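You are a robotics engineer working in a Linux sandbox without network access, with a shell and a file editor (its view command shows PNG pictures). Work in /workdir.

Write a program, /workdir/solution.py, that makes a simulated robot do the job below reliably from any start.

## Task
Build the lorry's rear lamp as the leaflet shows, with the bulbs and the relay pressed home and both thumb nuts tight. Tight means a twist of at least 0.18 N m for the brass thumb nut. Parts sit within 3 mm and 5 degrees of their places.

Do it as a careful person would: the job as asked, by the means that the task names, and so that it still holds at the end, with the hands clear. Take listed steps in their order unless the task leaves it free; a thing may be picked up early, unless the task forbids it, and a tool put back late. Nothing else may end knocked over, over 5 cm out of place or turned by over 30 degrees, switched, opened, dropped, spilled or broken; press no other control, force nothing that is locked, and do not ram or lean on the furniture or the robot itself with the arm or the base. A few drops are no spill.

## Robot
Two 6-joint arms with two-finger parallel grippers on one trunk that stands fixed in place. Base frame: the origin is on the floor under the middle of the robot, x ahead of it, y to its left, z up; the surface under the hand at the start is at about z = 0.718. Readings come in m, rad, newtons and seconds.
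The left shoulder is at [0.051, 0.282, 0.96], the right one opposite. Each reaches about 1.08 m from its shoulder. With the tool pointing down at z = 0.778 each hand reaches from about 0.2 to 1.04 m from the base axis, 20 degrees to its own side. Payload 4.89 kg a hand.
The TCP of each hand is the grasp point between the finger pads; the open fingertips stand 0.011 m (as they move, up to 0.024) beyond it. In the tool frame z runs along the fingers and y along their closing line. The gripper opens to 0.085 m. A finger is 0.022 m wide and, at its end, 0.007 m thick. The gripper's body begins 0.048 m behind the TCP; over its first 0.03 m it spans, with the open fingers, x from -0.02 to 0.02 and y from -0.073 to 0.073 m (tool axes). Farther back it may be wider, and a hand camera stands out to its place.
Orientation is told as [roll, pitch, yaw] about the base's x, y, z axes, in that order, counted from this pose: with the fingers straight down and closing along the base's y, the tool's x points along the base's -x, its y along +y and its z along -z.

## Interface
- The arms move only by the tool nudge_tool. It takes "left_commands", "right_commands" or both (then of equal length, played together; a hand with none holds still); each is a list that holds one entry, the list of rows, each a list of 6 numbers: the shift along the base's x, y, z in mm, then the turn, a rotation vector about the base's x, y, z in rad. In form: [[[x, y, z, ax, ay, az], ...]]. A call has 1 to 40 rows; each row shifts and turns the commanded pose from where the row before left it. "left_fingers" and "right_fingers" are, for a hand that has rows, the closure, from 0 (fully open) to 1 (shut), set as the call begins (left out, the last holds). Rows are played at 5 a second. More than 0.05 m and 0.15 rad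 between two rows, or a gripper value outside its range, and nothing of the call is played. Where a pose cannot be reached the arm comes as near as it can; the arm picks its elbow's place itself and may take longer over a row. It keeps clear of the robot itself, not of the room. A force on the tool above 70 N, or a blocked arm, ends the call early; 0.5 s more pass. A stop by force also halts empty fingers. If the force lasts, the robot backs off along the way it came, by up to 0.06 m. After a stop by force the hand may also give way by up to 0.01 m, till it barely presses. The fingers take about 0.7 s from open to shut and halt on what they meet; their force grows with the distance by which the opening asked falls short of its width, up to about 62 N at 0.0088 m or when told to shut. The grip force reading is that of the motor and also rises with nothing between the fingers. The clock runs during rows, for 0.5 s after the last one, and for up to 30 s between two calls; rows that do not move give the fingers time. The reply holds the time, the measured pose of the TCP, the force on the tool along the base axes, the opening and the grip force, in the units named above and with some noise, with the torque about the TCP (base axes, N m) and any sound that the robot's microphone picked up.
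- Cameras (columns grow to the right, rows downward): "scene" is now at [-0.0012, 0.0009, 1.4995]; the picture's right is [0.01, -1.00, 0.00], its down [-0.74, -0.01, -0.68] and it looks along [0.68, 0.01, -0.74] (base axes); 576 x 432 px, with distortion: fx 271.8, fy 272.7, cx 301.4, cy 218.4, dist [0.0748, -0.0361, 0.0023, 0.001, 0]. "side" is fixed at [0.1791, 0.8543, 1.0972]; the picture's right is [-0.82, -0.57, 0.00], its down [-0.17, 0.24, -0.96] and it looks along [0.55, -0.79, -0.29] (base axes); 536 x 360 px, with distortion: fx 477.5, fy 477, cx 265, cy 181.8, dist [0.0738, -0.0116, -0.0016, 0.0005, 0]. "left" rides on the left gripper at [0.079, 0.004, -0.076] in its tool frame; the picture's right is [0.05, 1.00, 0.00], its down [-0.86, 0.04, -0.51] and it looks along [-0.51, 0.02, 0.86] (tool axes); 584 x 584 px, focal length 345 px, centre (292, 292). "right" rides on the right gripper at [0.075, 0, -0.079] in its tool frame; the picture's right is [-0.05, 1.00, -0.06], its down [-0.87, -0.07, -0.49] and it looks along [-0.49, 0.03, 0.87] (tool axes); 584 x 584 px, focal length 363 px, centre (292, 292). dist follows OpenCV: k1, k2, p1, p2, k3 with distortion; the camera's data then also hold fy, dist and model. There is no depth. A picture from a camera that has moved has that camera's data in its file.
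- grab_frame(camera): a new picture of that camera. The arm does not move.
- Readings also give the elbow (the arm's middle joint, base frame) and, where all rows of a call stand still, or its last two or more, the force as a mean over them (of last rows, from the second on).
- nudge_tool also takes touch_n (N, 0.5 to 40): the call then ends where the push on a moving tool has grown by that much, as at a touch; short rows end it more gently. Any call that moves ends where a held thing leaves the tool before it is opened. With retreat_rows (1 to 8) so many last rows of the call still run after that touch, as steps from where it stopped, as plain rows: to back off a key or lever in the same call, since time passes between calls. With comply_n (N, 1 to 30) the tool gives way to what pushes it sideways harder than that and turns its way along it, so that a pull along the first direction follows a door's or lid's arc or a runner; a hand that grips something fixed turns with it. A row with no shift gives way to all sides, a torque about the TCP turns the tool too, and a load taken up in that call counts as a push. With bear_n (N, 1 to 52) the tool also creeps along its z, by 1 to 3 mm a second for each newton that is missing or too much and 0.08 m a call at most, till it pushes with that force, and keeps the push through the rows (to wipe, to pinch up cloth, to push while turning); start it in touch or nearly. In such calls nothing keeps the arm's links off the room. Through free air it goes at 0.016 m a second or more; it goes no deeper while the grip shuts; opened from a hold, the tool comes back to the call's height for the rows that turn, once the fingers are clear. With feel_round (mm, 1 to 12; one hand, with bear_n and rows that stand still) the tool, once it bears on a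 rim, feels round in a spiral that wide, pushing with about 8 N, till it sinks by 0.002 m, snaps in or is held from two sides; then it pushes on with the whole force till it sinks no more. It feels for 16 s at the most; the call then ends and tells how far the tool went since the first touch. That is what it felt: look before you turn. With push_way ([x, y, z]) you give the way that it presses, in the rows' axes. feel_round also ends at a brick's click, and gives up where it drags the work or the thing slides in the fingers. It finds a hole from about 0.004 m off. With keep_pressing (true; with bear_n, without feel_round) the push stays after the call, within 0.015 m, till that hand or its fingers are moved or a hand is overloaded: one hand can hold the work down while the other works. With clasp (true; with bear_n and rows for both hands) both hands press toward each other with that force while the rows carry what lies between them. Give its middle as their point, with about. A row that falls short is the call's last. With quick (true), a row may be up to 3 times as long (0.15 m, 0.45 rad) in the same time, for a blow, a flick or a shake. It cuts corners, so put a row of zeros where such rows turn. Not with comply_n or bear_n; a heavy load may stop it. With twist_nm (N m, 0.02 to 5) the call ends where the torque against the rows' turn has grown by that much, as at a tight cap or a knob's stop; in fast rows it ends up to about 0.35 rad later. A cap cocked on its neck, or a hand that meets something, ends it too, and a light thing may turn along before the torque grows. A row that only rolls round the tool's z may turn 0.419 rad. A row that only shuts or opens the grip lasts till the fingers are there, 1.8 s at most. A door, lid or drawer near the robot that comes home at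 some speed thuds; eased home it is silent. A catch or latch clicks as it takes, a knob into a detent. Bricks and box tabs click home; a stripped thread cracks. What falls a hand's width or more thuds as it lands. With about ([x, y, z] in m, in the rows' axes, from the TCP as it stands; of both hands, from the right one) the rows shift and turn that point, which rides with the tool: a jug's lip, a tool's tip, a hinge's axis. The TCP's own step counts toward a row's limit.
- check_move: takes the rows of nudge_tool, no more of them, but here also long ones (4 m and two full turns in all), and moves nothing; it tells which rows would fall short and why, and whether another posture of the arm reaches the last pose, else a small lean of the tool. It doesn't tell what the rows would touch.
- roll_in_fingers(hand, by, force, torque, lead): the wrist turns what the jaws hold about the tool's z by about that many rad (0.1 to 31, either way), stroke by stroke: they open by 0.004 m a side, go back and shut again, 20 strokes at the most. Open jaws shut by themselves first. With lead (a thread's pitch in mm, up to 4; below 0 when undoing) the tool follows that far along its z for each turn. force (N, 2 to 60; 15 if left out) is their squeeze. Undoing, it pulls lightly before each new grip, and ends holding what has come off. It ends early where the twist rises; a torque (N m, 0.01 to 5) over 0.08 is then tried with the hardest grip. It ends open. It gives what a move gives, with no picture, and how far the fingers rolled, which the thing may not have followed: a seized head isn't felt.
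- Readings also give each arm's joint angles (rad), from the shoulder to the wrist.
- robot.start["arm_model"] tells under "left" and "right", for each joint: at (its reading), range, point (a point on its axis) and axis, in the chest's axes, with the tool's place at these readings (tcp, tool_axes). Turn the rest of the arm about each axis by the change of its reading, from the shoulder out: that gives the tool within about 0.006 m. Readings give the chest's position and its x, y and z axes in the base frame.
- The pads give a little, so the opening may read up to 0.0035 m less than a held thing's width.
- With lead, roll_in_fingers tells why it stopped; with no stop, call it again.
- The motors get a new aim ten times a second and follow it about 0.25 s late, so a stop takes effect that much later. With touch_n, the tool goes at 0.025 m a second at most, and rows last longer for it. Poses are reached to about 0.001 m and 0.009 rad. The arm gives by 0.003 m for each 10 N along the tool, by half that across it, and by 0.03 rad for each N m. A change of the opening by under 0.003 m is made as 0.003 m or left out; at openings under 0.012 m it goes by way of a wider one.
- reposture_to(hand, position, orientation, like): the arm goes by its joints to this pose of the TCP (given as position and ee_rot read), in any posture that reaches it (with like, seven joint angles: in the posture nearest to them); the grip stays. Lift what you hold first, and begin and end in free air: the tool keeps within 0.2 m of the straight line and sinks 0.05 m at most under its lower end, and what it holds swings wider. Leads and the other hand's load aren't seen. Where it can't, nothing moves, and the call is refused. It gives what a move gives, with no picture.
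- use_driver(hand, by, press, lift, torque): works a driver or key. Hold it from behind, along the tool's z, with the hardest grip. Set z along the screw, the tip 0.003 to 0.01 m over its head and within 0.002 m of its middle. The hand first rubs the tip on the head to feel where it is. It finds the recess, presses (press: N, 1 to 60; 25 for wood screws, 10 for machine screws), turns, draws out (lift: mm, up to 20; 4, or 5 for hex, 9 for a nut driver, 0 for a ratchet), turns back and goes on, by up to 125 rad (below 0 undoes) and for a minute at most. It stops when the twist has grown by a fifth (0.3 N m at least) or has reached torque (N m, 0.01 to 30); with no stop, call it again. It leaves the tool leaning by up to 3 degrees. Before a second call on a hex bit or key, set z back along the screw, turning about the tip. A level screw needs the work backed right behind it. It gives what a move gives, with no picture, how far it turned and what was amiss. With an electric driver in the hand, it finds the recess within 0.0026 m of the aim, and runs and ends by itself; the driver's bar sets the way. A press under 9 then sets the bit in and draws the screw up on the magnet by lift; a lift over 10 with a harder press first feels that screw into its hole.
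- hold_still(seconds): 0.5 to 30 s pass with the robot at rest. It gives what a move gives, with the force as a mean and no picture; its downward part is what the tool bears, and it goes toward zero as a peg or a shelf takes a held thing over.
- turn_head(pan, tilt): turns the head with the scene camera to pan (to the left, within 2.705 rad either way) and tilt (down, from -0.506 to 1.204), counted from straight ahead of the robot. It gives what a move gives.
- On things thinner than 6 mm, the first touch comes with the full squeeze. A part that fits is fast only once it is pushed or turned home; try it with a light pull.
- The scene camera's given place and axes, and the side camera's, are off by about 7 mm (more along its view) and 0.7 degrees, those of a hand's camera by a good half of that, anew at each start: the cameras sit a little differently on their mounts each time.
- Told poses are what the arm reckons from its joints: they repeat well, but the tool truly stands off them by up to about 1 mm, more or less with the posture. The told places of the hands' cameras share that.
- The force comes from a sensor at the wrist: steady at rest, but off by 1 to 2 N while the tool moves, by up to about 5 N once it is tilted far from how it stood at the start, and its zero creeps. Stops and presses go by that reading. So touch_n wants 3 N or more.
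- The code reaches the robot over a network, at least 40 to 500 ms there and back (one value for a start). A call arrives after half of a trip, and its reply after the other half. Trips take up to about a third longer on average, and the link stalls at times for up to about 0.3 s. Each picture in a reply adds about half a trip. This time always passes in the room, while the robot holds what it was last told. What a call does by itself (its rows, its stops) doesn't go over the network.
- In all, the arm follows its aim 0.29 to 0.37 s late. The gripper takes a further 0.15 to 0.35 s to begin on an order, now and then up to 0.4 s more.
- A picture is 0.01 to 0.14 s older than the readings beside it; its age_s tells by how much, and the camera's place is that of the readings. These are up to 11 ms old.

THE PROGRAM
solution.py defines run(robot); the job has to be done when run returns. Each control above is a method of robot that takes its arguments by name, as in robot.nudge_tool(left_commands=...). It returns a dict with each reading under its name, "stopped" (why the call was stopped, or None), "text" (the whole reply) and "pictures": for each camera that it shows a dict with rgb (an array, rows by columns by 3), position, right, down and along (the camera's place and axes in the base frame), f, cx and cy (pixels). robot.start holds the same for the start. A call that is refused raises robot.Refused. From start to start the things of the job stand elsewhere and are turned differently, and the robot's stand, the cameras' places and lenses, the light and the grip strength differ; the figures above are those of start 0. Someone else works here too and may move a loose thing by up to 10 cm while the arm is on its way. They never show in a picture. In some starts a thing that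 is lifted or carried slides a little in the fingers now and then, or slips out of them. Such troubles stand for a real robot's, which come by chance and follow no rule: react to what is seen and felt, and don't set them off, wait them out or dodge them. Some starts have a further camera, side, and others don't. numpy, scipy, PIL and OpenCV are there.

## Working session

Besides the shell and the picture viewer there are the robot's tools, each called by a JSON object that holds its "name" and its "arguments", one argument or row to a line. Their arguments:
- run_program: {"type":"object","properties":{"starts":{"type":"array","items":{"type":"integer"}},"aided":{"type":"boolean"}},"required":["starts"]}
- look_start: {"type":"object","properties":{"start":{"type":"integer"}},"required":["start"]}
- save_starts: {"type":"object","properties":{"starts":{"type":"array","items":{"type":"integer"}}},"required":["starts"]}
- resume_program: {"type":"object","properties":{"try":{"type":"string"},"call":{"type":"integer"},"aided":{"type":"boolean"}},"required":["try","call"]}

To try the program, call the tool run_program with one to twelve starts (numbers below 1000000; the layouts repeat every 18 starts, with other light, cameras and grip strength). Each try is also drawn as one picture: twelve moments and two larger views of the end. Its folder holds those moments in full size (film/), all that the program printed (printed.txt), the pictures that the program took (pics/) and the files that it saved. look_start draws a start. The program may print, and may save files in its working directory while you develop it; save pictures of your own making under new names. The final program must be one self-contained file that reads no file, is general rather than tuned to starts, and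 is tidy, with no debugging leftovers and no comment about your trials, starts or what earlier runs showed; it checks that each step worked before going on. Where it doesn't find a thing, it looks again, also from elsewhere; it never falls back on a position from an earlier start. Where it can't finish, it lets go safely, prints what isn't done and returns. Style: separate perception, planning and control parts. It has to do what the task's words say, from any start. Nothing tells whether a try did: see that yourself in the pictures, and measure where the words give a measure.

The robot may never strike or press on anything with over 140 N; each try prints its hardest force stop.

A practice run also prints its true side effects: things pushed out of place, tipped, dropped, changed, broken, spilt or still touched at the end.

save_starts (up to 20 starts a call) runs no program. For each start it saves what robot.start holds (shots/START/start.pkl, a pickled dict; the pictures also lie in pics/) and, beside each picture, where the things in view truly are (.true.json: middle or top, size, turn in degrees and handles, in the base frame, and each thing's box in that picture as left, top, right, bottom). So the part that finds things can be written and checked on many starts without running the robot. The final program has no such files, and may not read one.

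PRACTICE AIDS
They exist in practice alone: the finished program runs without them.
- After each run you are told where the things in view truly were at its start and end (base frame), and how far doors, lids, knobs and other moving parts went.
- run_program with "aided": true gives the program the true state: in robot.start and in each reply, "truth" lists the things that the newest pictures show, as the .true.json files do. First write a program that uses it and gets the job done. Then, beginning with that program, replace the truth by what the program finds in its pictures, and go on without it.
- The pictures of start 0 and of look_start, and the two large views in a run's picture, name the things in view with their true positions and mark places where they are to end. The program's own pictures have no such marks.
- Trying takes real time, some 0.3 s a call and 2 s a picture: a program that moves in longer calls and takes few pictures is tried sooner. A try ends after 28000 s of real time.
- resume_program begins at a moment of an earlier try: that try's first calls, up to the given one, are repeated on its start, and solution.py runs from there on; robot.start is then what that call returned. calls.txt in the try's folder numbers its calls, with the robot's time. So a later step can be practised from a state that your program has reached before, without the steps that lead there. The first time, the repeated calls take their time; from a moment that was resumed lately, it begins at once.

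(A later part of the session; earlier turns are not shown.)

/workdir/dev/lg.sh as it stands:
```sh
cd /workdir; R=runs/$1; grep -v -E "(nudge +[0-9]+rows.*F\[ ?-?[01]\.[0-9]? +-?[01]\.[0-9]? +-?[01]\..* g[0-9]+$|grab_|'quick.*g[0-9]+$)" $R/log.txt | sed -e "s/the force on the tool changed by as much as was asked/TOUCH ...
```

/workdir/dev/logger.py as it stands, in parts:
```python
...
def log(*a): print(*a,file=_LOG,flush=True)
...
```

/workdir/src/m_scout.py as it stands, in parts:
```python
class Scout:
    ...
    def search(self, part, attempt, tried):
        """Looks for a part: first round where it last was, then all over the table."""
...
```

```bash
cd /workdir; for s in 15 12; do echo "#### $s"; grep -v '^ *#' runs/012_start$s/log.txt | cut -c1-150; done
```

```text
#### 15
CAL #25 right [735.21 -13.35 744.01] -94.5108192883277 0.9846760045034036
CAL #64 left [734.47 -13.25 742.32] -94.48087259400215 0.9841517221721451
HOUSING #82 [0. 0.] -0.00 s0.74 [-0.3 -0.2]
SITE [735.21 -13.35 744.01] -94.49584594116492 0.9844138633377744 [array([ 0.74, -0.09,  1.69]), array([0., 0., 0.])]
FOUND bezel at[ 19.5 160.8 -0.3] t0 err[0.5 0.2 1.7] T0
FOUND lens at[386.9 -47.1 13. ] t0 err[ 0.1 -0.4 1.8] T0
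FOUND lens at[329.1 56.1 13. ] t0 err[0.8 0.3 1.8] T0
FOUND lens at[ 252. -114.1 9.7] t12 err[0.8 0.2 1.6] T12
FOUND relay at[382.3 195.1 -2.9] t93 err[ 6.1 -9.6 0.1] T90
FOUND reflector at[-334.6 128.7 -2. ] t0 err[0.3 0.1 2. ] T0
FOUND reflector at[-371.3 39.4 -2. ] t0 err[ 0.5 -0. 2. ] T0
FOUND reflector at[-293. 73.9 -4.1] t1 err[ 1.3 0.5 -0. ] T0
FOUND thumb nut at[192.1 167.6 -7.5] t0 err[0.9 0.2 1.6] T0
FOUND thumb nut at[ -36.6 -132.1 -16.5] t0 err[-275.6 247.8 -7.2] T0
FOUND bulb at[-194.5 62.9 -4.3] t80 err[ 1. -0.4 1.8] T80
FOUND bulb at[-316.4 -114.9 -13.3] t80 err[0.9 0. 1.9] T80
FOUND bulb at[389.8 131.2 -8.6] t68 err[ 224.8 -429. 6.6] T80
==== STEP reflector  #82 t120
EXAMINE #86 reflector at[-371.1 39.8 -2. ] t0 err[ 0.9 -0.2 2. ] T0 s0.37
PLAN reflector L c0.4 tilt0/0 w49 op65/65 seat
SEEN #89 reflector at[-371.1 39.8 -2. ] t0 err[ 0.9 -0.2 2. ] T0 s0.38 [-0.1 -0.4  0.1]
INHAND #94 at[-79.2 23.2 48.3] t0 err[ 1.1 -0.4 2.5] T0
LOWER #97 [ 0.  -0.1  1.3]
HOUSING #104 [-0.1  0.1] -0.00 s0.77 [-0.3 -0.2]
SEEN #104 reflector at[-80. 24. 13.] t0 err[0.9 0.3 0.8] T0 s0.35 [ 0.1 -0.4  0.2]
==== STEP reflector  #104 t185
EXAMINE #108 reflector at[-334.7 128.9 -2. ] t0 err[0.5 0.2 2. ] T0 s0.37
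PLAN reflector L c0.4 tilt0/0 w49 op65/65 seat
SEEN #113 reflector at[-334.7 128.9 -2. ] t0 err[0.5 0.2 2. ] T0 s0.37 [-0.4 -0.1 -0.3]
INHAND #121 at[ 0.4 24.1 48.1] t0 err[0.9 0.4 2.3] T0
LOWER #124 [0.5 0.3 0.9]
HOUSING #131 [-0.3 -0.1] -0.01 s0.73 [-0.3 -0.2]
SEEN #131 reflector at[-0. 24. 13.] t0 err[ 0.8 -0.2 0.8] T0 s0.38 [ 0.1  0.3 -0.2]
==== STEP reflector  #131 t227
EXAMINE #135 reflector at[-292.7 73.5 -2. ] t0 err[0.9 0.3 2. ] T0 s0.38
PLAN reflector L c0.7 tilt0/0 w49 op65/65 seat
SEEN #138 reflector at[-292.7 73.5 -2. ] t0 err[0.9 0.3 2. ] T0 s0.39 [ 0.5 -0.2 -0.1]
INHAND #146 at[79.8 22.8 48. ] t0 err[ 0.5 -0.4 2.2] T0
LOWER #149 [-0.   0.1  1.1]
HOUSING #156 [-0.   0.2] 0.01 s0.77 [-0.3 -0.2]
SEEN #156 reflector at[80. 24. 13.] t0 err[ 0.6 -0.7 0.8] T0 s0.35 [-0.   0.3 -0.2]
==== STEP bulb  #156 t268
EXAMINE #160 bulb at[-194.5 62.6 -4.3] t80 err[ 0.7 -0.3 1.8] T80 s0.32
PLAN bulb L c6.5 tilt25/55 w25 op31/41 seat
SEEN #165 bulb at[-194.5 62.6 -4.3] t80 err[ 0.7 -0.3 1.8] T80 s0.49 [0.1 0.  0.1]
INHAND #170 at[-79.5 23.8 58.7] t0 err[ 0.7 -0.2 2.8] T0
LOWER #172 [ 0.1 -0.3  0.2]
HOUSING #179 [0.1 0. ] -0.01 s0.74 [-0.3 -0.2]
SEEN #179 bulb at[-80. 24. 26.] t0 err[ 0.9 -0.7 1.6] T0 s0.70 [-0.   0.3 -0.1]
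HOUSING #196 [0.  0.3] -0.03 s0.74 [-0.3 -0.2]
SEEN #196 bulb at[-80. 24. 24.] t0 err[0.9 0.3 1.6] T0 s0.57 [-0.5  0.2 -0.3]
==== STEP bulb  #196 t330
EXAMINE #200 bulb at[-316.4 -114.7 -13.3] t80 err[1. 0.1 1.9] T80 s0.31
PLAN bulb L c2.3 tilt15/0 w25 op41/41 [-327. -243.  -17.]
SEEN #202 bulb at[-316.4 -114.7 -13.3] t80 err[1. 0.1 1.9] T80 s0.17 [-0.   0.2 -0.1]
INHAND #207 at[-329.2 -220.5 13.2] t80 err[ 1.2 -0.3 2. ] T80
LOWER #209 [ 0.5 -0.1 -0.3]
EXAMINE #217 bulb at[-329. -219.7 -13.3] t80 err[0.9 0.5 2. ] T81 s0.36
PLAN bulb L c3.3 tilt45/35 w25 op41/41 seat
SEEN #222 bulb at[-329. -219.7 -13.3] t80 err[0.9 0.5 2. ] T81 s0.30 [-0.1  0.   0. ]
INHAND #227 at[ 0.1 23.7 58.6] t0 err[ 1.4 -0.3 -2.3] T3
LOWER #229 [-0.  -0.6  1.5]
HOUSING #236 [-0.1  0.2] -0.03 s0.71 [-0.3 -0.2]
SEEN #236 bulb at[-0. 24. 26.] t0 err[ 0.8 -0.2 1.6] T0 s0.54 [-0.1  0.3 -0.3]
HOUSING #255 [-0.3  0.3] -0.04 s0.68 [-0.3 -0.2]
SEEN #255 bulb at[-0. 24. 24.] t0 err[ 0.8 -0.2 1.6] T0 s0.56 [-0.3  0.4 -0.3]
==== STEP bulb  #255 t425
EXAMINE #260 bulb None was at[389.8 131.2 -8.6] t68 err[ 75.8 -391. -30.4] T0
SEARCH #266 0 bulb at[391. 141.1 6.8] t178 err[ 85.5 -393. -15.3] T0
EXAMINE #270 bulb at[391.3 137.4 8.2] t161 err[ 81.8 -392.9 -13.9] T0 s0.25
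PLAN bulb R c2.9 tilt43/47 w15 op31/31 [ 330. -215.   23.]
SEEN #275 bulb at[391.3 137.4 8.2] t161 err[ 81.8 -392.9 -13.9] T0 s0.40 [-0.   0.6 -0.1]
!! take Mishap the fingers did not close on it #281
LETGO #281
HOUSING #284 [-0.1 -0. ] -0.05 s0.72 [-0.3 -0.2]
EXAMINE #288 bulb at[390.3 137.3 9.1] t162 err[ 81.9 -392. -13. ] T0 s0.25
PLAN bulb R c2.8 tilt44/47 w15 op31/31 [ 330. -215.   23.]
SEEN #291 bulb at[390.3 137.3 9.1] t162 err[ 81.9 -392. -13. ] T0 s0.39 [ 0.1 -0.4 -0. ]
!! take Mishap the fingers did not close on it #297
LETGO #297
HOUSING #300 [-0.   0.3] -0.06 s0.71 [-0.3 -0.2]
EXAMINE #304 bulb None was at[390.3 137.3 9.1] t162 err[ 81.9 -392. -13. ] T0
SEARCH #310 0 bulb at[390.6 138.5 11.7] t171 err[ 83. -392.3 -10.5] T0
EXAMINE #314 bulb None was at[390.6 138.5 11.7] t171 err[ 83. -392.3 -10.5] T0
SEARCH #320 1 bulb at[213.7 223.3 43.9] t81 err[ 179.9 -225.3 21.2] T0
EXAMINE #324 bulb None was at[213.7 223.3 43.9] t81 err[ 179.9 -225.3 21.2] T0
SEARCH #358 2 bulb at[ -91.3 -333.9 59.4] t175 err[-194.4 79. 73.5] T80
EXAMINE #363 bulb None was at[ -91.3 -333.9 59.4] t175 err[-194.4 79. 73.5] T80
SEARCH #396 3 bulb at[120.2 30.7 96.3] t144 err[ -2. -118.7 72.8] T0
EXAMINE #400 bulb None was at[120.2 30.7 96.3] t144 err[ -2. -118.7 72.8] T0
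SEARCH #434 4 bulb at[76.4 38.2 86.8] t171 err[ 8.8 -76.3 63.5] T0
EXAMINE #438 bulb None was at[76.4 38.2 86.8] t171 err[ 8.8 -76.3 63.5] T0
!! bring Trouble a bulb is not to be found #438
!! do_step Trouble a bulb is not to be found #438
LETGO #438
END
#### 12
CAL #25 right [708.04 -33.92 736.81] -91.82532654184726 0.9488392582326698
CAL #64 left [709.23 -33.21 736.55] -91.88240693171288 0.948642294614117
HOUSING #82 [0. 0.] -0.03 s0.78 [0.1 1. ]
SITE [708.04 -33.92 736.81] -91.85386673678008 0.9487407764233934 [array([-1.19, -0.71,  0.26]), array([0., 0., 0.])]
FOUND bezel at[ 16. 169.6 -0.2] t1 err[-0.6 -0.3 0.7] T0
FOUND lens at[ 204.8 -177.4 4. ] t0 err[-0.5 0.4 0.6] T0
FOUND lens at[432.8 152.9 4. ] t0 err[-0.3 -0. 0.6] T0
FOUND lens at[360.7 -83.7 13. ] t0 err[-0.4 0.6 0.1] T0
FOUND relay at[200.2 108. -1. ] t90 err[-10.7 1.9 0.9] T90
FOUND reflector at[-263.9 129.1 -4.5] t1 err[-0.5 0.4 -1.4] T0
FOUND reflector at[-468.9 5.6 -11. ] t0 err[-1.3 -0.4 0.4] T0
FOUND reflector at[-332.4 -18.5 -4.5] t2 err[-0.3 -0.1 -1.4] T0
FOUND thumb nut at[279.1 155.7 -7.5] t0 err[ 0.1 -0.3 0.7] T0
FOUND thumb nut at[305.2 111.1 -7.5] t0 err[0. 0.2 0.7] T0
FOUND bulb at[-194. 86.5 -4.3] t80 err[-1. -0.6 0.8] T80
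FOUND bulb at[-261.7 -84.5 -4.3] t80 err[-1. -0.2 0.8] T80
FOUND bulb at[-129.3 -116.7 -13.3] t80 err[-0.7 -0.8 0.2] T80
==== STEP reflector  #82 t152
EXAMINE #86 reflector at[-468.9 5.4 -11. ] t0 err[-1.4 -0.5 0.4] T0 s0.33
PLAN reflector L c0.4 tilt0/0 w47 op63/63 seat
SEEN #90 reflector at[-468.9 5.4 -11. ] t0 err[-1.4 -0.5 0.4] T0 s0.27 [-1.   0.6 -0.6]
INHAND #95 at[-79.6 23.7 48.3] t0 err[-1.1 -0.1 0.7] T0
LOWER #98 [-0.2  0.   1.1]
HOUSING #105 [ 0.1 -0.2] -0.00 s0.78 [0.1 1. ]
SEEN #105 reflector at[-80. 24. 13.] t0 err[-0.8 -0.8 -0.9] T0 s0.34 [0.3 0.2 0.1]
==== STEP reflector  #105 t229
EXAMINE #109 reflector at[-331.9 -18.7 -2. ] t0 err[-0.6 -0.6 0.9] T0 s0.41
PLAN reflector L c0.5 tilt0/0 w47 op63/63 seat
SEEN #114 reflector at[-331.9 -18.7 -2. ] t0 err[-0.6 -0.6 0.9] T0 s0.38 [-0. -0. -0.]
INHAND #119 at[ 0.2 23.2 47.9] t0 err[-1. 0.2 0.2] T0
LOWER #122 [0.2 0.1 1.5]
HOUSING #129 [0.2 0.1] -0.03 s0.78 [0.1 1. ]
SEEN #129 reflector at[-0. 24. 13.] t0 err[-1.2 0.3 -0.9] T0 s0.36 [ 0.3 -0.3  0.3]
==== STEP reflector  #129 t278
EXAMINE #133 reflector at[-263.5 128.6 -2. ] t0 err[-0.9 0. 0.9] T0 s0.42
PLAN reflector L c0.6 tilt0/0 w47 op63/63 seat
SEEN #138 reflector at[-263.5 128.6 -2. ] t0 err[-0.9 0. 0.9] T0 s0.36 [-0.3  0.3 -0.1]
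INHAND #146 at[80.5 24.3 48.9] t0 err[-1.4 -1. 0.2] T0
LOWER #149 [ 0.5 -0.3  0.8]
HOUSING #156 [-0.1  0.1] -0.02 s0.77 [0.1 1. ]
SEEN #156 reflector at[80. 24. 13.] t0 err[-0.7 0.5 -0.9] T0 s0.36 [ 0.4 -0.4  0.3]
==== STEP bulb  #156 t331
EXAMINE #160 bulb at[-261.6 -84.7 -4.3] t80 err[-1.2 -0.3 0.8] T80 s0.37
PLAN bulb L c3.1 tilt35/45 w24 op40/40 seat
SEEN #165 bulb at[-261.6 -84.7 -4.3] t80 err[-1.2 -0.3 0.8] T80 s0.48 [ 0.2 -0.4  0.3]
INHAND #172 at[-81.3 23.7 59.2] t0 err[-1. -0.5 -0. ] T0
LOWER #176 [-0.3 -0.1 -0.1]
HOUSING #183 [-0.  -0.1] -0.01 s0.76 [0.1 1. ]
SEEN #183 bulb at[-80. 24. 26.] t0 err[-0.8 -0.8 0.5] T0 s0.74 [-0.  0.  0.]
HOUSING #203 [ 0.3 -0. ] -0.09 s0.76 [0.1 1. ]
SEEN #203 bulb at[-80. 24. 24.] t0 err[-0.8 0.2 -0.4] T0 s0.56 [-0.6  0.1 -0.3]
==== STEP bulb  #203 t422
EXAMINE #207 bulb at[-194.1 86.5 -4.3] t80 err[-1. 0.5 0.8] T80 s0.38
PLAN bulb L c4.1 tilt45/35 w24 op40/40 seat
SEEN #212 bulb at[-194.1 86.5 -4.3] t80 err[-1. 0.5 0.8] T80 s0.69 [-0.3 -0.1 -0.1]
INHAND #218 at[ 1. 23.7 60.1] t0 err[-0.6 0.4 -0.2] T3
LOWER #223 [-0.5  0.4  4.7]
HOUSING #230 [0.2 0.2] -0.05 s0.70 [0.1 1. ]
SEEN #230 bulb at[-0. 24. 26.] t0 err[-1.2 -0.7 0.5] T0 s0.73 [ 0.5 -0.3 -0. ]
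HOUSING #251 [0.4 0.3] -0.08 s0.70 [0.1 1. ]
SEEN #251 bulb at[ 0.5 24.3 24. ] t0 err[-0.9 -0.1 -0.4] T0 s0.54 [-0.5  0.2 -0.3]
==== STEP bulb  #251 t514
EXAMINE #255 bulb at[-129. -116.9 -13.3] t80 err[-0.8 -1. 0.2] T80 s0.27
PLAN bulb L c2.2 tilt0/0 w14 op24/30 [-133. -234.  -17.]
SEEN #259 bulb at[-129. -116.9 -13.3] t80 err[-0.8 -1. 0.2] T80 s0.28 [-0.4  0.3 -0.4]
INHAND #266 at[-117.2 -217.3 13.9] t80 err[-1.4 -0.1 1. ] T80
LOWER #268 [0.3 0.3 0.1]
EXAMINE #276 bulb at[-116.9 -217.1 -13.3] t80 err[-0.2 -0.4 0.2] T80 s0.29
PLAN bulb R c3.6 tilt55/25 w24 op40/40 seat
SEEN #281 bulb at[-116.9 -217.1 -13.3] t80 err[-0.2 -0.4 0.2] T80 s0.57 [-0.2 -0.1 -0. ]
INHAND #289 at[81. 23.5 59.1] t0 err[-1.2 -0.4 -0.1] T1
LOWER #294 [1.3 0.7 0.4]
HOUSING #301 [0.2 0.6] -0.03 s0.68 [0.1 1. ]
SEEN #301 bulb at[80.5 24.2 26. ] t0 err[-0.5 0. 0.5] T0 s0.40 [ 0.  -0.3 -0.1]
HOUSING #319 [0.2 0.6] -0.02 s0.67 [0.1 1. ]
SEEN #319 bulb at[80.5 24.2 24. ] t0 err[-0.5 0. -0.4] T0 s0.55 [-0.3 -0.3 -0.2]
==== STEP lens amber #319 t661
EXAMINE #323 lens at[ 204.8 -177.3 4. ] t0 err[-0.4 0.3 0.6] T0 s0.62
PLAN lens R c1.1 tilt0/0 w52 op68/68 seat
SEEN #327 lens at[ 204.8 -177.3 4. ] t0 err[-0.4 0.3 0.6] T0 s0.60 [-0.  -0.1 -0. ]
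INHAND #334 at[-78.7 24.9 70.6] t0 err[-1. -0.1 0.8] T0
LOWER #338 [-0.1  0.5  1.1]
HOUSING #345 [0.3 0.7] -0.01 s0.63 [0.1 1. ]
SEEN #345 lens at[-79.7 24.7 28. ] t0 err[-0.1 -0.1 -0.6] T0 s0.57 [0.2 0.3 0.2]
==== STEP lens red #345 t715
EXAMINE #349 lens at[432.8 152.9 4. ] t0 err[-0.2 0. 0.6] T0 s0.51
PLAN lens R c1.1 tilt0/0 w52 op68/68 seat
SEEN #351 lens at[432.8 152.9 4. ] t0 err[-0.2 0. 0.6] T0 s0.62 [ 0.1 -0.2  0.1]
INHAND #357 at[ 0.1 25. 70.3] t0 err[-0.2 0.2 21.5] T0
LOWER #363 [-1.3 -3.3 22.9]
DRAW #364 True
!! set_down Mishap it would not go in #364
LETGO #364
HOUSING #371 [0.2 0.7] -0.04 s0.62 [0.1 1. ]
EXAMINE #375 lens at[ 0.8 -209.5 4. ] t0 err[-0.7 -0.2 0.6] T0 s0.54
PLAN lens R c1.0 tilt0/0 w52 op68/68 seat
SEEN #378 lens at[ 0.8 -209.5 4. ] t0 err[-0.7 -0.2 0.6] T0 s0.45 [ 0.1 -0.1  0. ]
INHAND #384 at[-0.1 25.1 70.7] t0 err[-0.1 0.4 -0.1] T0
LOWER #387 [-0.1 -0.1  0.9]
HOUSING #394 [0.4 0.7] -0.04 s0.56 [0.1 1. ]
SEEN #394 lens at[ 0.3 24.7 28. ] t0 err[-0.5 1.1 -0.6] T0 s0.56 [ 0.3 -0.1  0.1]
==== STEP lens white #394 t844
EXAMINE #398 lens at[361.2 -83.2 13. ] t0 err[0. 0.1 0.1] T0 s0.56
PLAN lens R c1.0 tilt0/0 w52 op68/68 seat
SEEN #401 lens at[361.2 -83.2 13. ] t0 err[0. 0.1 0.1] T0 s0.59 [-0.2  0.1 -0.1]
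INHAND #407 at[80.7 24.6 71.3] t0 err[-0.1 0.8 0.4] T0
LOWER #410 [ 0.2 -0.   1. ]
HOUSING #417 [0.3 0.6] -0.02 s0.49 [0.1 1. ]
SEEN #417 lens at[80.3 24.7 28. ] t0 err[-0. 0.2 -0.6] T0 s0.49 [ 0.6 -0.   0.2]
==== STEP bezel  #417 t893
EXAMINE #421 bezel at[ 16.1 170.1 -0.4] t0 err[-0.2 -0.4 0.4] T0 s0.41
PLAN bezel R c1.6 tilt0/0 w68 op84/84 seat
SEEN #424 bezel at[ 16.1 170.1 -0.4] t0 err[-0.2 -0.4 0.4] T0 s0.43 [ 0.6  0.4 -0.1]
INHAND #429 at[-1. 25.5 78.2] t0 err[-0.8 0.3 1. ] T0
LOWER #441 [-1.1  1.9  3.4]
HOUSING #448 [0.4 0.6] -0.07 s0.50 [0.1 1. ]
SEEN #448 bezel at[ 0.3 24.7 9. ] t0 err[ 0.5 -0.9 -0.7] T0 s0.43 [-0.5  1.1 -0.7]
==== STEP thumb nut  #448 t1000
EXAMINE #452 thumb nut at[279. 155.9 -7.5] t0 err[-0.7 -0.3 0.7] T0 s0.43
PLAN thumb nut R c0.8 tilt0/0 w25 op41/41 seat
SEEN #454 thumb nut at[279. 155.9 -7.5] t0 err[-0.7 -0.3 0.7] T0 s0.58 [ 0.2 -0.2 -0. ]
INHAND #461 at[-146.3 25.4 51.4] t0 err[-0.4 -0. 0.6] T0
LOWER #465 [-0.6  0.2  1.1]
HOUSING #472 [0.1 0.4] 0.02 s0.49 [0.1 1. ]
SEEN #472 thumb nut at[-146.2 24.7 28.2] t0 err[-0. -0. -0.4] T0 s0.44 [0.1 0.4 0.3]
HOUSING #486 [0.2 0.4] 0.04 s0.49 [0.1 1. ]
SEEN #486 thumb nut at[-146.2 24.7 21.5] t0 err[-0. -0. -0.8] T0 s0.45 [ 0.4 -0.1  0.3]
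==== STEP thumb nut  #486 t1253
EXAMINE #490 thumb nut at[305.3 111.4 -7.5] t0 err[-0.7 0.2 0.7] T0 s0.44
PLAN thumb nut R c0.6 tilt0/0 w25 op41/41 seat
NOTSEEN #492 thumb nut at[305.3 111.4 -7.5] t0 err[ 31.3 -80.8 0.7] T0 s-0.04 [-0. -0. -0.]
!! take Mishap it was no longer where it had been seen #492
LETGO #492
HOUSING #495 [-0.1  0.5] 0.05 s0.49 [0.1 1. ]
EXAMINE #499 thumb nut None was at[305.3 111.4 -7.5] t0 err[ 31.3 -80.8 0.7] T0
SEARCH #505 0 thumb nut at[221.8 75.4 -7.5] t0 err[-0.3 -0.6 0.7] T0
EXAMINE #509 thumb nut at[221.8 75.2 -7.5] t0 err[-0.4 -0.5 0.7] T0 s0.49
PLAN thumb nut R c0.7 tilt0/0 w25 op41/41 seat
SEEN #511 thumb nut at[221.8 75.2 -7.5] t0 err[-0.4 -0.5 0.7] T0 s0.53 [ 0.1 -0.1  0. ]
INHAND #517 at[146.8 24.3 51.3] t0 err[-0.5 0.1 0.5] T0
LOWER #519 [-0.4  0.4  0.7]
HOUSING #526 [0.1 0.4] 0.08 s0.45 [0.1 1. ]
SEEN #526 thumb nut at[146.8 24.7 28.2] t0 err[-0.1 0.2 -0.4] T0 s0.46 [0.1 0.5 0.3]
HOUSING #544 [0.2 0.2] 0.03 s0.48 [0.1 1. ]
SEEN #544 thumb nut at[146.6 24.3 21.5] t0 err[-0.5 0.3 -0.8] T0 s0.45 [ 0.5 -0.   0.3]
==== STEP relay  #544 t1565
EXAMINE #548 relay at[202.2 119.3 -1. ] t90 err[-0. -0.3 0.9] T90 s0.66
PLAN relay R c4.3 tilt35/55 w27 op43/43 [ 220. -210.  -13.]
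SEEN #550 relay at[202.2 119.3 -1. ] t90 err[-0. -0.3 0.9] T90 s0.83 [-0.3  0.  -0.5]
INHAND #555 at[ 221. -209.2 24.4] t0 err[-0.1 -1.1 0. ] T1
LOWER #558 [-0.   0.3 -0.5]
EXAMINE #566 relay at[ 219.7 -210.1 -3.5] t0 err[0. 0.2 0.5] T0 s0.66
PLAN relay R c0.1 tilt0/0 w27 op43/43 seat
SEEN #570 relay at[ 219.7 -210.1 -3.5] t0 err[0. 0.2 0.5] T0 s0.77 [-0.2  0.2  0. ]
INHAND #578 at[ 39.8 -42.2 45.9] t0 err[-0.2 -0.3 0.4] T0
LOWER #585 [-1.2 -1.1  2.2]
DRAW #586 True
!! set_down Mishap it would not go in #586
LETGO #586
HOUSING #593 [0.1 0.3] 0.02 s0.49 [0.1 1. ]
EXAMINE #597 relay at[ 55.1 -210.2 -3.5] t0 err[-0.9 0.2 0.5] T0 s0.74
PLAN relay R c0.1 tilt0/0 w27 op43/43 seat
SEEN #600 relay at[ 55.1 -210.2 -3.5] t0 err[-0.9 0.2 0.5] T0 s0.74 [ 0.3 -0.4 -0.1]
INHAND #605 at[ 40.1 -41.3 44.7] t0 err[-0.4 0.3 0.2] T0
LOWER #611 [-1.  -0.6  2.3]
DRAW #612 True
!! set_down Mishap it would not go in #612
LETGO #612
HOUSING #619 [0.3 0.2] 0.02 s0.47 [0.1 1. ]
EXAMINE #623 relay at[ 56.5 -209.9 -3.5] t0 err[-0.8 -0.1 0.5] T0 s0.72
PLAN relay R c0.5 tilt0/0 w27 op43/43 seat
SEEN #626 relay at[ 56.5 -209.9 -3.5] t0 err[-0.8 -0.1 0.5] T0 s0.78 [-0.4  0.2 -0.3]
INHAND #631 at[ 39.5 -42.4 45.4] t0 err[-0.4 -0.1 0.9] T0
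LOWER #637 [-0.4 -1.5  2.2]
DRAW #638 True
!! set_down Mishap it would not go in #638
LETGO #638
HOUSING #645 [0.5 0.3] 0.03 s0.47 [0.1 1. ]
EXAMINE #649 relay at[ 55.2 -208.5 -4.5] t0 err[-0.4 0.1 -0.5] T0 s0.75
PLAN relay R c0.3 tilt0/0 w27 op43/43 seat
SEEN #652 relay at[ 55.2 -208.5 -4.5] t0 err[-0.4 0.1 -0.5] T0 s0.82 [-0.2  0.4  0.2]
INHAND #657 at[ 40.2 -42.1 45.6] t0 err[-1.1 0.3 0. ] T0
LOWER #664 [-0.6  0.5  1.3]
HOUSING #671 [0.  0.5] 0.02 s0.43 [0.1 1. ]
SEEN #671 relay at[ 40.2 -41.8 24. ] t0 err[-0.8 0.3 -1.4] T0 s0.48 [ 0.4 -0.3  0.2]
HOUSING #693 [-0.3  2.1] 0.49 s0.33 [0.1 1. ]
SEEN #693 relay at[ 40. -39.6 18. ] t0 err[ 1.3 -0.7 -0.1] T0 s0.70 [-1.5  0.2 -0.8]
END
```

```bash
cd /workdir; cat > dev/sum.sh <<'E'
cd /workdir; B=$1; shift
for s in "$@"; do echo "#### $s"; grep -v '^ *#' runs/${B}_start$s/log.txt | python3 -c "
import sys,re
L=[l.rstrip() for l in sys.stdin]
def big(l,t):
    m=re.search(r'err\[([^\]]*)\]',l)
    return m and sum(float(x)**2 for x in m.group(1).split())>t*t
steps=[[]]
for l in L:
    if l.startswith('===='): steps.append([])
    steps[-1].append(l)
for l in steps[0]:
    if l.startswith('FOUND') and ('None' in l or big(l,14 if 'relay' in l else 5)) or l.startswith('!!') or l.startswith('SITE'): print(l[:150])
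for st in steps[1:]:
    if any(l.startswith(('!!','NOTSEEN','SEARCH','Trace')) for l in st):
        for l in st:
            if not l.startswith(('SEEN','LETGO')) and not (l.startswith('HOUSING') and 'None' not in l): print(l[:130])
print('LOWER',' '.join(st[0].split()[2][:3]+':'+','.join(l.rstrip(' ]').split()[-1] for l in st if l.startswith('LOWER')) for st in steps[1:]))
print([l for l in L if l.startswith('HOUSING')][-1:])
"; done
E
sh dev/sum.sh 012 13 14 16 17
```

```text
#### 13
SITE [744.92 -17.76 735.87] -92.8250524367164 0.9970284761714217 [array([ 0.04,  0.9 , -1.1 ]), array([0., 0., 0.])]
==== STEP reflector  #82 t146
EXAMINE #86 reflector at[-329.2 -56.5 -2. ] t0 err[ 0.9 -0.2 0.9] T0 s0.38
PLAN reflector L c0.3 tilt0/0 w49 op65/65 seat
NOTSEEN #91 reflector at[-329.2 -56.5 -2. ] t0 err[-71.1 -18.2 0.9] T0 s-0.01 [-0. -0. -0.]
!! take Mishap it was no longer where it had been seen #91
EXAMINE #98 reflector None was at[-329.2 -56.5 -2. ] t0 err[-71.1 -18.2 0.9] T0
SEARCH #104 0 reflector at[-351. 14.6 -2. ] t0 err[0.7 0. 0.9] T0
EXAMINE #108 reflector at[-351.1 14.8 -2. ] t0 err[0.9 0.1 0.9] T0 s0.40
PLAN reflector L c0.3 tilt0/0 w49 op65/65 seat
INHAND #118 at[-80.6 24.1 47.5] t0 err[-0.1 0.3 0.3] T0
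LOWER #121 [ 0.1 -0.4  1. ]
==== STEP relay  #511 t1374
EXAMINE #515 relay at[442.2 87. -11.1] t89 err[ 0.8 0.6 -0.2] T90 s0.72
PLAN relay R c4.5 tilt34/55 w28 op44/44 [ 330. -210.  -13.]
INHAND #523 at[ 329.3 -210.3 23.3] t0 err[0.3 0.6 1. ] T1
LOWER #526 [-0.2 -0.4 -0.1]
EXAMINE #534 relay None was at[ 330.4 -210.3 -3.6] t0 err[-0.7 0.5 0.2] T0
SEARCH #540 0 relay at[ 331. -209.9 -3.5] t0 err[-0.3 -0.1 0.4] T0
EXAMINE #544 relay at[ 330.9 -209.9 -3.5] t0 err[-0.4 0.1 0.4] T0 s0.70
PLAN relay R c0.1 tilt0/0 w28 op44/44 seat
INHAND #551 at[ 39.3 -42.9 44.2] t0 err[0.2 0.2 1. ] T0
LOWER #558 [-0.3 -0.8 -0. ]
END
LOWER ref:1. ref:-1.3 ref:0.2 bul:-0.8 bul:-1.2 bul:0.7 len:1. len:0.7 len:0.9 bez:13.6 thu:-0.3 thu:0.1 rel:-0.1,-0.
['HOUSING #583 [-0.1  0.4] -0.19 s0.40 [0.2 0.1]']
#### 14
SITE [763.18  -3.65 738.61] -87.05630130107936 0.9657907164817106 [array([ 0.03,  0.47, -0.31]), array([0., 0., 0.])]
==== STEP bezel  #344 t582
EXAMINE #348 bezel at[-27.7 169.8 -0.3] t0 err[0.6 0.5 0.3] T0 s0.42
PLAN bezel L c1.7 tilt20/20 w70 op85/85 seat
INHAND #360 at[-0.3 24.5 78. ] t0 err[-0.2 0.8 0.9] T1
LOWER #370 [-0.7  2.1  1.2]
NOTSEEN #377 bezel at[ 0.3 24.3 9. ] t0 err[-0.3 -0.8 -0.7] T0 s0.00 [ 0.3  0.7 -0.4]
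EXAMINE #381 bezel at[-0.8 24.7 9. ] t0 err[-0.1 0.4 -0.7] T0 s0.38
LOWER ref:1. ref:0.9 ref:0.9 bul:-0.3 bul:2.5 bul:-0.4 len:1.2 len:0.7 len:1.1 bez:1.2 thu:-0.8 thu:0.2 rel:-0.3,0.2,1.3
['HOUSING #552 [-0.1  0.2] 0.07 s0.42 [ 0.3 -0.2]']
#### 16
SITE [790.77 -23.36 744.3 ] -93.38938475807862 0.9767910777497557 [array([ 0.5 , -0.35,  1.06]), array([0., 0., 0.])]
==== STEP bezel  #369 t667
EXAMINE #373 bezel at[ 17.1 149.2 -0. ] t0 err[0.3 0.4 0.3] T0 s0.44
PLAN bezel R c1.8 tilt20/20 w70 op85/85 seat
INHAND #385 at[ 1.2 24.3 77.8] t0 err[0.4 0.1 1.3] T0
LOWER #397 [-0.5  1.1 22.4]
NOTSEEN #404 bezel at[ 0.6 24.7 9. ] t0 err[ 0.8 0.7 -0.9] T0 s0.00 [-0.   0.4  0.3]
EXAMINE #408 bezel at[ 0.4 25. 9. ] t0 err[ 1.1 0.9 -0.9] T0 s0.39
==== STEP thumb nut  #451 t1007
EXAMINE #456 thumb nut at[375.1 111.7 -7.5] t0 err[1. 0.4 1. ] T0 s0.53
PLAN thumb nut R c0.6 tilt0/0 w25 op41/41 seat
INHAND #464 at[147.5 23.8 51.3] t0 err[0.4 0.4 1.4] T0
LOWER #469 [-0.7  0.1  0.3]
NOTSEEN #476 thumb nut at[146.9 26.9 28.2] t0 err[ 3.5 -0.1 0.8] T0 s0.17 [-0.9  0.2 -0.2]
EXAMINE #480 thumb nut at[147. 24.3 28.2] t0 err[ 0.9 -0.1 0.8] T0 s0.41
LOWER ref:0.6 ref:0.9 ref:0.8 bul:0.4 bul:0.3 bul:0.3 len:1.1 len:1.2 len:0.9 bez:22.4 thu:0.1 thu:0.3 rel:-0.5,1.
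['HOUSING #571 [0.5 3.5] -0.22 s0.37 [0.6 0.3]']
#### 17
SITE [701.24 114.53 745.55] -87.386067695601 0.9403284931864375 [array([0.09, 1.09, 0.04]), array([0., 0., 0.])]
==== STEP lens white #349 t578
EXAMINE #353 lens at[238.9 14.9 13. ] t0 err[0.4 0.7 0.8] T0 s0.59
PLAN lens R c1.0 tilt0/0 w52 op68/68 seat
NOTSEEN #358 lens at[238.9 14.9 13. ] t0 err[-23.6 74.7 0.8] T0 s-0.00 [-0.  0. -0.]
!! take Mishap it was no longer where it had been seen #358
EXAMINE #365 lens None was at[238.9 14.9 13. ] t0 err[-23.6 74.7 0.8] T0
SEARCH #371 0 lens at[318.5 36.7 13. ] t0 err[0.4 0.9 0.8] T0
EXAMINE #375 lens at[318.7 36.7 13. ] t0 err[0.4 0.8 0.8] T0 s0.57
PLAN lens R c1.0 tilt0/0 w52 op68/68 seat
INHAND #384 at[79.1 24.8 71.2] t0 err[-0.1 1.3 0.5] T0
LOWER #389 [-0.3 -0.2  0.7]
LOWER ref:0.9 ref:1.2 ref:1.1 bul:2.4 bul:0.3 bul:-0.4,2.4 len:1.2 len:1. len:0.7 bez:1. thu:-0.7 thu:-1. rel:-0.7,-0.2,0.9
['HOUSING #591 [-2.3  0.2] -0.12 s0.37 [-0.5 -0.2]']
```

```bash
cd /workdir; grep -E "^ *#(5(7[89]|8[0-6])|60[5-9]|61[01]|65[7-9]|66[0-5]|67[4-9]|68.|69.) " runs/012_start12/log.txt | sed -e "s/the force on the tool changed by as much as was asked/TOUCH/; s/; the commanded pose is now the measured one//; s/stopped in row/@/; s/(left hand)//; s/(right hand)//; s/, 'push_way': .0, 0, -1.//; s/nudge //; s/'//g" | cut -c1-290; grep -n -B6 -A6 "70 N\|above" runs/012_start17/log.txt | cut -c1-250 | head -40
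```

```text
#578 grab_ {camera: right}
#579 {touch_n: 5} 2rows r t1644 p[666.8 -70.3 794.2] r[ 0.3 0.2 -2.2] F[-0.4 0.4 0.6] T[-0.08 -0.09 -0.02] op26.4 g27
#580 2rows r t1645 p[667.4 -71. 794.2] r[ 0.3 0.2 -2.2] F[-0.9 1.1 -0.2] T[-0.16 -0.15 -0.03] op26.4 g27
#581 {touch_n: 5} 7rows r t1648 p[667.1 -70.6 785.2] r[ 0.3 0.2 -2.2] F[-0.3 1.4 -0.6] T[-0.11 -0.14 -0.02] op26.4 g27 @ 6 : TOUCH
#582 {bear_n: 8, feel_round: 4} 2rows r t1653 p[666. -70.9 784.2] r[ 0.4 -1.2 -2.2] F[0.1 0.9 0.9] T[-0.15 -0.11 -0.01] op26.4 g27 {the right tool went since the first touch: [-0.0012, -0.0001, -0.0006]} @ 2 : it sank and bears again, or is held from two sides
#583 {touch_n: 5} 4rows r t1655 p[666. -71. 784.2] r[ 0.5 -1.2 -2.2] F[0. 1. 0.4] T[-0.12 -0.12 -0.01] op26.4 g28 @ 3 : TOUCH
#584 {bear_n: 8, feel_round: 6} 2rows r t1663 p[666. -71.9 783.9] r[ 1.5 -1.3 -2.1] F[-0.6 1.1 1. ] T[-0.04 -0.16 -0.02] op26.4 g27 {the right tool went since the first touch: [0.0, -0.0008, -0.0004]} @ 2 : it sank and bears again, or is held from two sides
#585 {touch_n: 5} 4rows r t1665 p[666. -71.8 783.9] r[ 1.4 -1.2 -2.1] F[-0.7 0.7 0.7] T[-0.08 -0.15 -0.01] op26.4 g27 @ 3 : TOUCH
#586 {touch_n: 7} 4rows r t1667 p[667.2 -70.2 801.6] r[ 0.2 0.1 -2.1] F[-0.7 0.7 -0.2] T[-0.11 -0.15 -0.03] op26.4 g28
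#605 grab_ {camera: right}
#606 {touch_n: 5} 2rows r t1710 p[667.7 -70.7 792.8] r[-0.5 -0.5 -1.8] F[-0.1 0.3 -0.4] T[-0.06 -0.05 -0.03] op26.7 g27
#607 {touch_n: 5} 7rows r t1712 p[667. -70.5 784.6] r[-0.5 -0.5 -1.8] F[-0.6 1.1 -0.9] T[-0.05 -0.12 -0.02] op26.7 g28 @ 5 : TOUCH
#608 {bear_n: 8, feel_round: 4} 2rows r t1719 p[666. -71. 783.6] r[ 0.1 -1.6 -1.8] F[-0.7 1.2 0.3] T[-0.14 -0.14 -0.01] op26.7 g28 {the right tool went since the first touch: [-0.0012, -0.0003, -0.0006]} @ 2 : it sank and bears again, or is held from two sides
#609 {touch_n: 5} 4rows r t1720 p[666. -71. 783.6] r[ 0.1 -1.6 -1.8] F[-0.1 1.3 0.3] T[-0.13 -0.13 -0.03] op26.7 g28 @ 3 : TOUCH
#610 {bear_n: 8, feel_round: 6} 2rows r t1728 p[666.5 -71.4 783.1] r[ 1.1 -1.4 -2. ] F[-0.2 1.1 1.4] T[-0.12 -0.09 -0.02] op26.7 g28 {the right tool went since the first touch: [0.0002, -0.0008, -0.0005]} @ 2 : it sank and bears again, or is held from two sides
#611 {touch_n: 5} 4rows r t1730 p[666.5 -71.3 783.1] r[ 1.1 -1.4 -2. ] F[0.1 1.2 0.8] T[-0.16 -0.1 -0.02] op26.7 g27 @ 3 : TOUCH
#657 grab_ {camera: right}
#658 {touch_n: 5} 2rows r t1845 p[666.4 -70.5 793.6] r[-0.1 0. -1.7] F[-0.8 0.6 -0.1] T[-0.09 -0.15 -0.02] op26.4 g27
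#659 2rows r t1847 p[666.5 -70.5 793.9] r[-0.1 0. -1.7] F[-0.9 0.7 0. ] T[-0.09 -0.16 -0.03] op26.4 g28
#660 {touch_n: 5} 7rows r t1849 p[666.5 -70.6 784.6] r[-0.1 0.1 -1.7] F[-0.6 0.7 -2. ] T[-0.09 -0.12 -0.04] op26.4 g28 @ 5 : TOUCH
#661 {bear_n: 8, feel_round: 4} 2rows r t1855 p[665.5 -70.2 783.5] r[-0.4 -1.2 -2.2] F[-0.3 -0.2 0. ] T[-0.12 -0.03 -0.06] op26.4 g27 {the right tool went since the first touch: [-0.0012, 0.0003, -0.0007]} @ 2 : it sank and bears again, or is held from two sides
#662 {touch_n: 5} 4rows r t1857 p[665.6 -70.3 783.5] r[-0.4 -1.2 -2.2] F[ 0.4 0.3 -0.3] T[-0.04 -0.06 -0.06] op26.4 g27 @ 3 : TOUCH
#663 {bear_n: 8, feel_round: 6} 2rows r t1863 p[666.5 -70.2 782.9] r[-0.3 -0.1 -1.3] F[-0.3 0.3 0.2] T[-0.1 -0.07 -0.07] op26.4 g27 {the right tool went since the first touch: [0.001, -0.0001, -0.0005]} @ 2 : it sank and bears again, or is held from two sides
#664 {touch_n: 5} 4rows r t1865 p[666.4 -70.2 782.9] r[-0.3 -0.1 -1.3] F[-0.3 0.6 0. ] T[-0.08 -0.11 -0.07] op26.4 g27 @ 3 : TOUCH
#665 1rows r t1866 p[666.4 -70.2 782.9] r[-0.3 -0.1 -1.3] F[-0.5 0.3 -0.4] T[-0.07 -0.11 -0.06] op26.4 g27
#674 {touch_n: 4} 14rows r t1882 p[667.7 -70.8 804.5] r[ 0. -0.1 15.1] F[-0.5 0.6 0.4] T[-0.1 -0.12 -0.02] op0.0 g46 @ 10 : TOUCH
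#675 1rows r t1884 p[667.7 -70.8 804.4] r[ 0. -0.1 15.1] F[-2.2 -0.1 6.5] T[-0.15 -0.05 -0.03] op0.0 g47
#676 1rows r t1885 p[667.9 -70.8 804.4] r[ 0. 0. 15.1] F[-3.1 -0.6 10.7] T[-0.15 0.03 -0.03] op0.0 g47
#677 1rows r t1886 p[668.1 -70.6 804.3] r[ 0. 0.1 15.1] F[-3.9 -0.6 14.9] T[-0.22 0.09 -0.02] op0.0 g46
#678 1rows r t1888 p[667.8 -70.8 802.7] r[ 0. -0.1 15. ] F[-3.5 -1.4 18.1] T[-0.17 -0.01 -0.03] op0.0 g46
#679 1rows r t1889 p[668.1 -70.7 802.3] r[ 0. 0.1 15.1] F[-5.2 -1.5 22.5] T[-0.25 0.2 -0.04] op0.0 g47
#680 1rows r t1890 p[667.9 -70.9 802.1] r[ 0. -0.1 15.1] F[-4.5 -0.8 26.2] T[-0.21 0.16 -0.04] op0.0 g47
#681 1rows r t1892 p[667.9 -70.7 801.7] r[ 0. -0.1 15. ] F[-5.2 -1.8 30.3] T[-0.28 0.22 -0.03] op0.0 g47
#682 1rows r t1893 p[668. -70.5 801.3] r[-0.1 0. 15. ] F[-6.1 -2.2 34.4] T[-0.33 0.27 -0.04] op0.0 g47
#683 1rows r t1894 p[668.2 -70.6 801.1] r[ 0. 0. 15.] F[-7.6 -2.6 39.9] T[-0.34 0.32 -0.03] op0.0 g47
#684 1rows r t1896 p[668.1 -71.1 796.8] r[-0.1 -0.1 15.1] F[-7.9 -3.5 38.2] T[-0.29 0.31 -0.03] op0.0 g47 {heard: snap}
#685 1rows r t1897 p[668.1 -71.1 796.7] r[-0.1 -0.1 15.1] F[-8.7 -4.2 43.1] T[-0.29 0.29 -0.03] op0.0 g47
#686 1rows r t1899 p[668. -71.1 796.7] r[-0.1 -0.2 15.1] F[-10. -4.7 47.5] T[-0.29 0.31 -0.03] op0.0 g47
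#687 1rows r t1900 p[668. -71. 796.7] r[-0.1 -0.2 15.1] F[-11.6 -5.4 53.7] T[-0.33 0.37 -0.03] op0.0 g47
#688 6rows r t1902 p[667.1 -71. 818.2] r[ 0.1 -0.1 15.1] F[-0.5 0.8 -0.6] T[-0.14 -0.11 -0.05] op0.0 g46
#689 {touch_n: 4} 14rows r t1906 p[667.1 -71. 797. ] r[ 0. -0.1 15. ] F[-0.7 0.5 1.4] T[-0.1 -0.12 -0.01] op0.0 g47 @ 13 : TOUCH
#690 4rows r t1908 p[667.1 -70.8 818.7] r[ 0.1 -0.1 15.1] F[-1. 0.5 -0.4] T[-0.1 -0.19 -0.05] op0.0 g46
#691 grab_ {camera: right}
#692 {quick: True, right_fingers: 0.0} 6rows r t1911 p[685.2 -47.3 917.4] r[-0.2 0.2 0. ] F[-0.5 0.2 0. ] T[-0.06 -0.1 -0.05] op85.3 g0
#693 grab_ {camera: right}
#694 {quick: True} 14rows r t1916 p[ 449.1 -499.7 999.8] r[0.1 0.3 0.1] F[-0.5 0.9 -0.3] T[-0.16 -0.08 -0.04] op85.3 g0
365-#291 nudge 1rows l t482 p[728.1 38.6 815.2] r[ 0.2 0. -14.6] F[-1.5 1.4 9.8] T[-0.08 0.07 0.03] op0.0 g41
366-#292 nudge 1rows l t483 p[727.9 38.4 815.1] r[ 0.2 -0.1 -14.6] F[-1.2 1.9 13.6] T[-0.07 0.04 0.04] op0.0 g41
367-#293 nudge 1rows l t484 p[728.5 38.9 815. ] r[ 0.1 -0.1 -14.6] F[-3. 0.8 19.3] T[-0.07 0.08 0.03] op0.0 g41
368-#294 nudge 1rows l t484 p[728.5 38.4 814.8] r[ 0.1 -0.2 -14.6] F[-2.3 1.2 23. ] T[-0.04 0.09 0.02] op0.0 g41
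369-#295 nudge 1rows l t485 p[728.6 38.3 814.6] r[ 0. -0.4 -14.6] F[-2.7 0.4 26. ] T[-0.11 0.09 0.02] op0.0 g41
370-#296 nudge 1rows l t486 p[729.4 37.6 814.2] r[ 0.1 -0.4 -14.6] F[-3.3 1.3 31.2] T[-0.04 0.14 0.02] op0.0 g41
371:#297 nudge 1rows l t487 p[729.9 37.9 814. ] r[ 0.2 -0.1 -14.6] F[-0.5 0.5 3.9] T[0.01 0.01 0.03] op0.0 g41 {'heard': 'snap', 'stops so far': '1, the hardest at 70 N'} stopped in row 1 (left hand): the force on the tool passed its limit at 70 N (t
372:#298 nudge 3rows l t489 p[727.6 39.8 831.2] r[ 0.2 -0.2 -15.1] F[-0.4 0.1 -0.3] T[ 0. -0.07 0.01] op0.0 g39 {'stops so far': '1, the hardest at 70 N'}
373:#299 nudge {'touch_n': 4} 12rows l t492 p[727.6 39.3 814.3] r[ 0.2 -0.1 -15.1] F[0.1 0.7 0.4] T[-0.08 0.01 0.02] op0.0 g39 {'stops so far': '1, the hardest at 70 N'} stopped in row 11 (left hand): the force on the tool changed by as much as was a
374:#300 nudge 3rows l t493 p[727.5 39.4 831.9] r[ -0.3 -0.3 -15.1] F[ 0.2 0.1 -0.5] T[-0.01 0.01 0.01] op0.0 g39 {'stops so far': '1, the hardest at 70 N'}
375-#301 grab_ {'camera': 'left'}
376:#302 nudge {'quick': True, 'left_fingers': 0.0} 7rows l t495 p[713.8 108.6 939.4] r[-0.3 -0.1 0. ] F[ 0. -0.2 -0.1] T[ 0.04 -0.02 0.02] op85.1 g0 {'stops so far': '1, the hardest at 70 N'}
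377-#303 grab_ {'camera': 'left'}
378-HOUSING #303 [-0.1  0.5] -0.09 s0.63 [ 1.6 -0.3]
379-SEEN #303 bulb at[80. 24.3 24. ] t0 err[0.5 1.5 0.1] T0 s0.45 [ 0.2 -0.3  0.2]
380-==== STEP lens amber #303 t495
381:#304 nudge {'quick': True} 13rows l t499 p[ 448.8 498.4 1000. ] r[-0.3 -0.1 0.1] F[ 0.1 0.3 -0.1] T[-0.02 0. 0.02] op85.1 g0 {'stops so far': '1, the hardest at 70 N'}
382:#305 nudge {'quick': True, 'right_fingers': 0.0} 13rows r t502 p[ 658.7 -224.4 905.3] r[ 0.1 -20. -29.9] F[ 1. 0.2 -0.3] T[-0.03 0.11 -0.03] op85.1 g0 {'stops so far': '1, the hardest at 70 N'}
383-#306 grab_ {'camera': 'right'}
384:#307 nudge {'quick': True, 'right_fingers': 0.0} 10rows r t506 p[ 715. -199.4 887.2] r[ 0.1 -0.1 40. ] F[-0.1 0.8 -0.1] T[-0.14 -0.02 -0.02] op85.1 g0 {'stops so far': '1, the hardest at 70 N'}
385-#308 grab_ {'camera': 'right'}
386-EXAMINE #308 lens at[367.3 -43.2 13. ] t0 err[0.4 0.6 0.8] T0 s0.56
387-PLAN lens R c1.4 tilt12/12 w52 op68/68 seat
388:#309 nudge {'quick': True, 'right_fingers': 0.203} 8rows r t512 p[ 674. -233.3 825.5] r[ 0.2 -11.9 1.3] F[0. 0.6 0.7] T[-0.07 0. -0.02] op68.4 g0 {'stops so far': '1, the hardest at 70 N'}
389:#310 nudge 2rows r t514 p[ 674.9 -232. 825.6] r[ -0.3 -12. 1.4] F[0.1 0.5 0. ] T[-0.06 0. 0. ] op68.4 g0 {'stops so far': '1, the hardest at 70 N'}
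390-#311 grab_ {'camera': 'right'}
391-SEEN #311 lens at[367.3 -43.2 13. ] t0 err[0.4 0.6 0.8] T0 s0.55 [-0.   0.1 -0. ]
392:#312 nudge {'touch_n': 5} 12rows r t517 p[ 674.8 -232.2 769. ] r[ -0.3 -12. 1.4] F[0.1 0.4 0.2] T[-0.08 0.01 -0.03] op68.4 g0 {'stops so far': '1, the hardest at 70 N'}
393:#313 nudge 2rows r t518 p[ 674.8 -232.4 769. ] r[ 0.2 -12. 1.3] F[0. 0.5 0.6] T[-0.07 0. -0.02] op68.4 g0 {'stops so far': '1, the hardest at 70 N'}
394:#314 nudge {'right_fingers': 0.45} 2rows r t520 p[ 674.8 -232.4 770.1] r[ 0.2 -12. 1.3] F[0.2 0.6 0.2] T[-0.05 0.03 -0.03] op52.7 g44 {'stops so far': '1, the hardest at 70 N'}
395:#315 nudge 1rows r t521 p[ 674.8 -232.4 770.1] r[ 0.2 -12. 1.3] F[0. 0.8 0. ] T[-0.08 -0.02 -0.03] op52.7 g44 {'stops so far': '1, the hardest at 70 N'}
396:#316 nudge 22rows r t526 p[720.1 189.6 824.8] r[ 0.3 -11.9 45. ] F[0. 1. 0.] T[-0.14 0.01 -0.01] op52.4 g43 {'stops so far': '1, the hardest at 70 N'}
397-#317 grab_ {'camera': 'right'}
398-INHAND #317 at[-80. 24.9 71.2] t0 err[-0.8 0.7 1.5] T0
399:#318 nudge {'touch_n': 5} 2rows r t527 p[720.5 189.4 816.8] r[ 0.3 -11.9 45. ] F[-0.3 1.2 0.1] T[-0.16 -0.06 -0.02] op52.4 g43 {'stops so far': '1, the hardest at 70 N'}
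400:#319 nudge 2rows r t528 p[719.4 189.4 816.9] r[ 0.3 -11.9 45. ] F[-0.1 1. 0.3] T[-0.14 -0.04 -0.03] op52.4 g42 {'stops so far': '1, the hardest at 70 N'}
401:#320 nudge {'touch_n': 5} 14rows r t532 p[719.1 189.1 785.4] r[ 0.3 -11.9 45. ] F[-0.5 1.6 0.8] T[-0.23 -0.1 -0.02] op52.4 g43 {'stops so far': '1, the hardest at 70 N'} stopped in row 14 (right hand): the force on the tool changed by as much as 
402-LOWER #320 [-0.7 -0.5  1.2]
403:#321 nudge 1rows r t533 p[719.1 189.1 785.4] r[ 0.3 -11.9 45. ] F[-0.7 1.1 0.8] T[-0.19 -0.1 -0.02] op52.4 g43 {'stops so far': '1, the hardest at 70 N'}
404:#322 nudge {'right_fingers': 0.203} 2rows r t534 p[719.1 189. 785.3] r[ 0.3 -11.9 45. ] F[-0.5 0.9 0.7] T[-0.15 -0.07 -0.01] op68.4 g0 {'stops so far': '1, the hardest at 70 N'}
```

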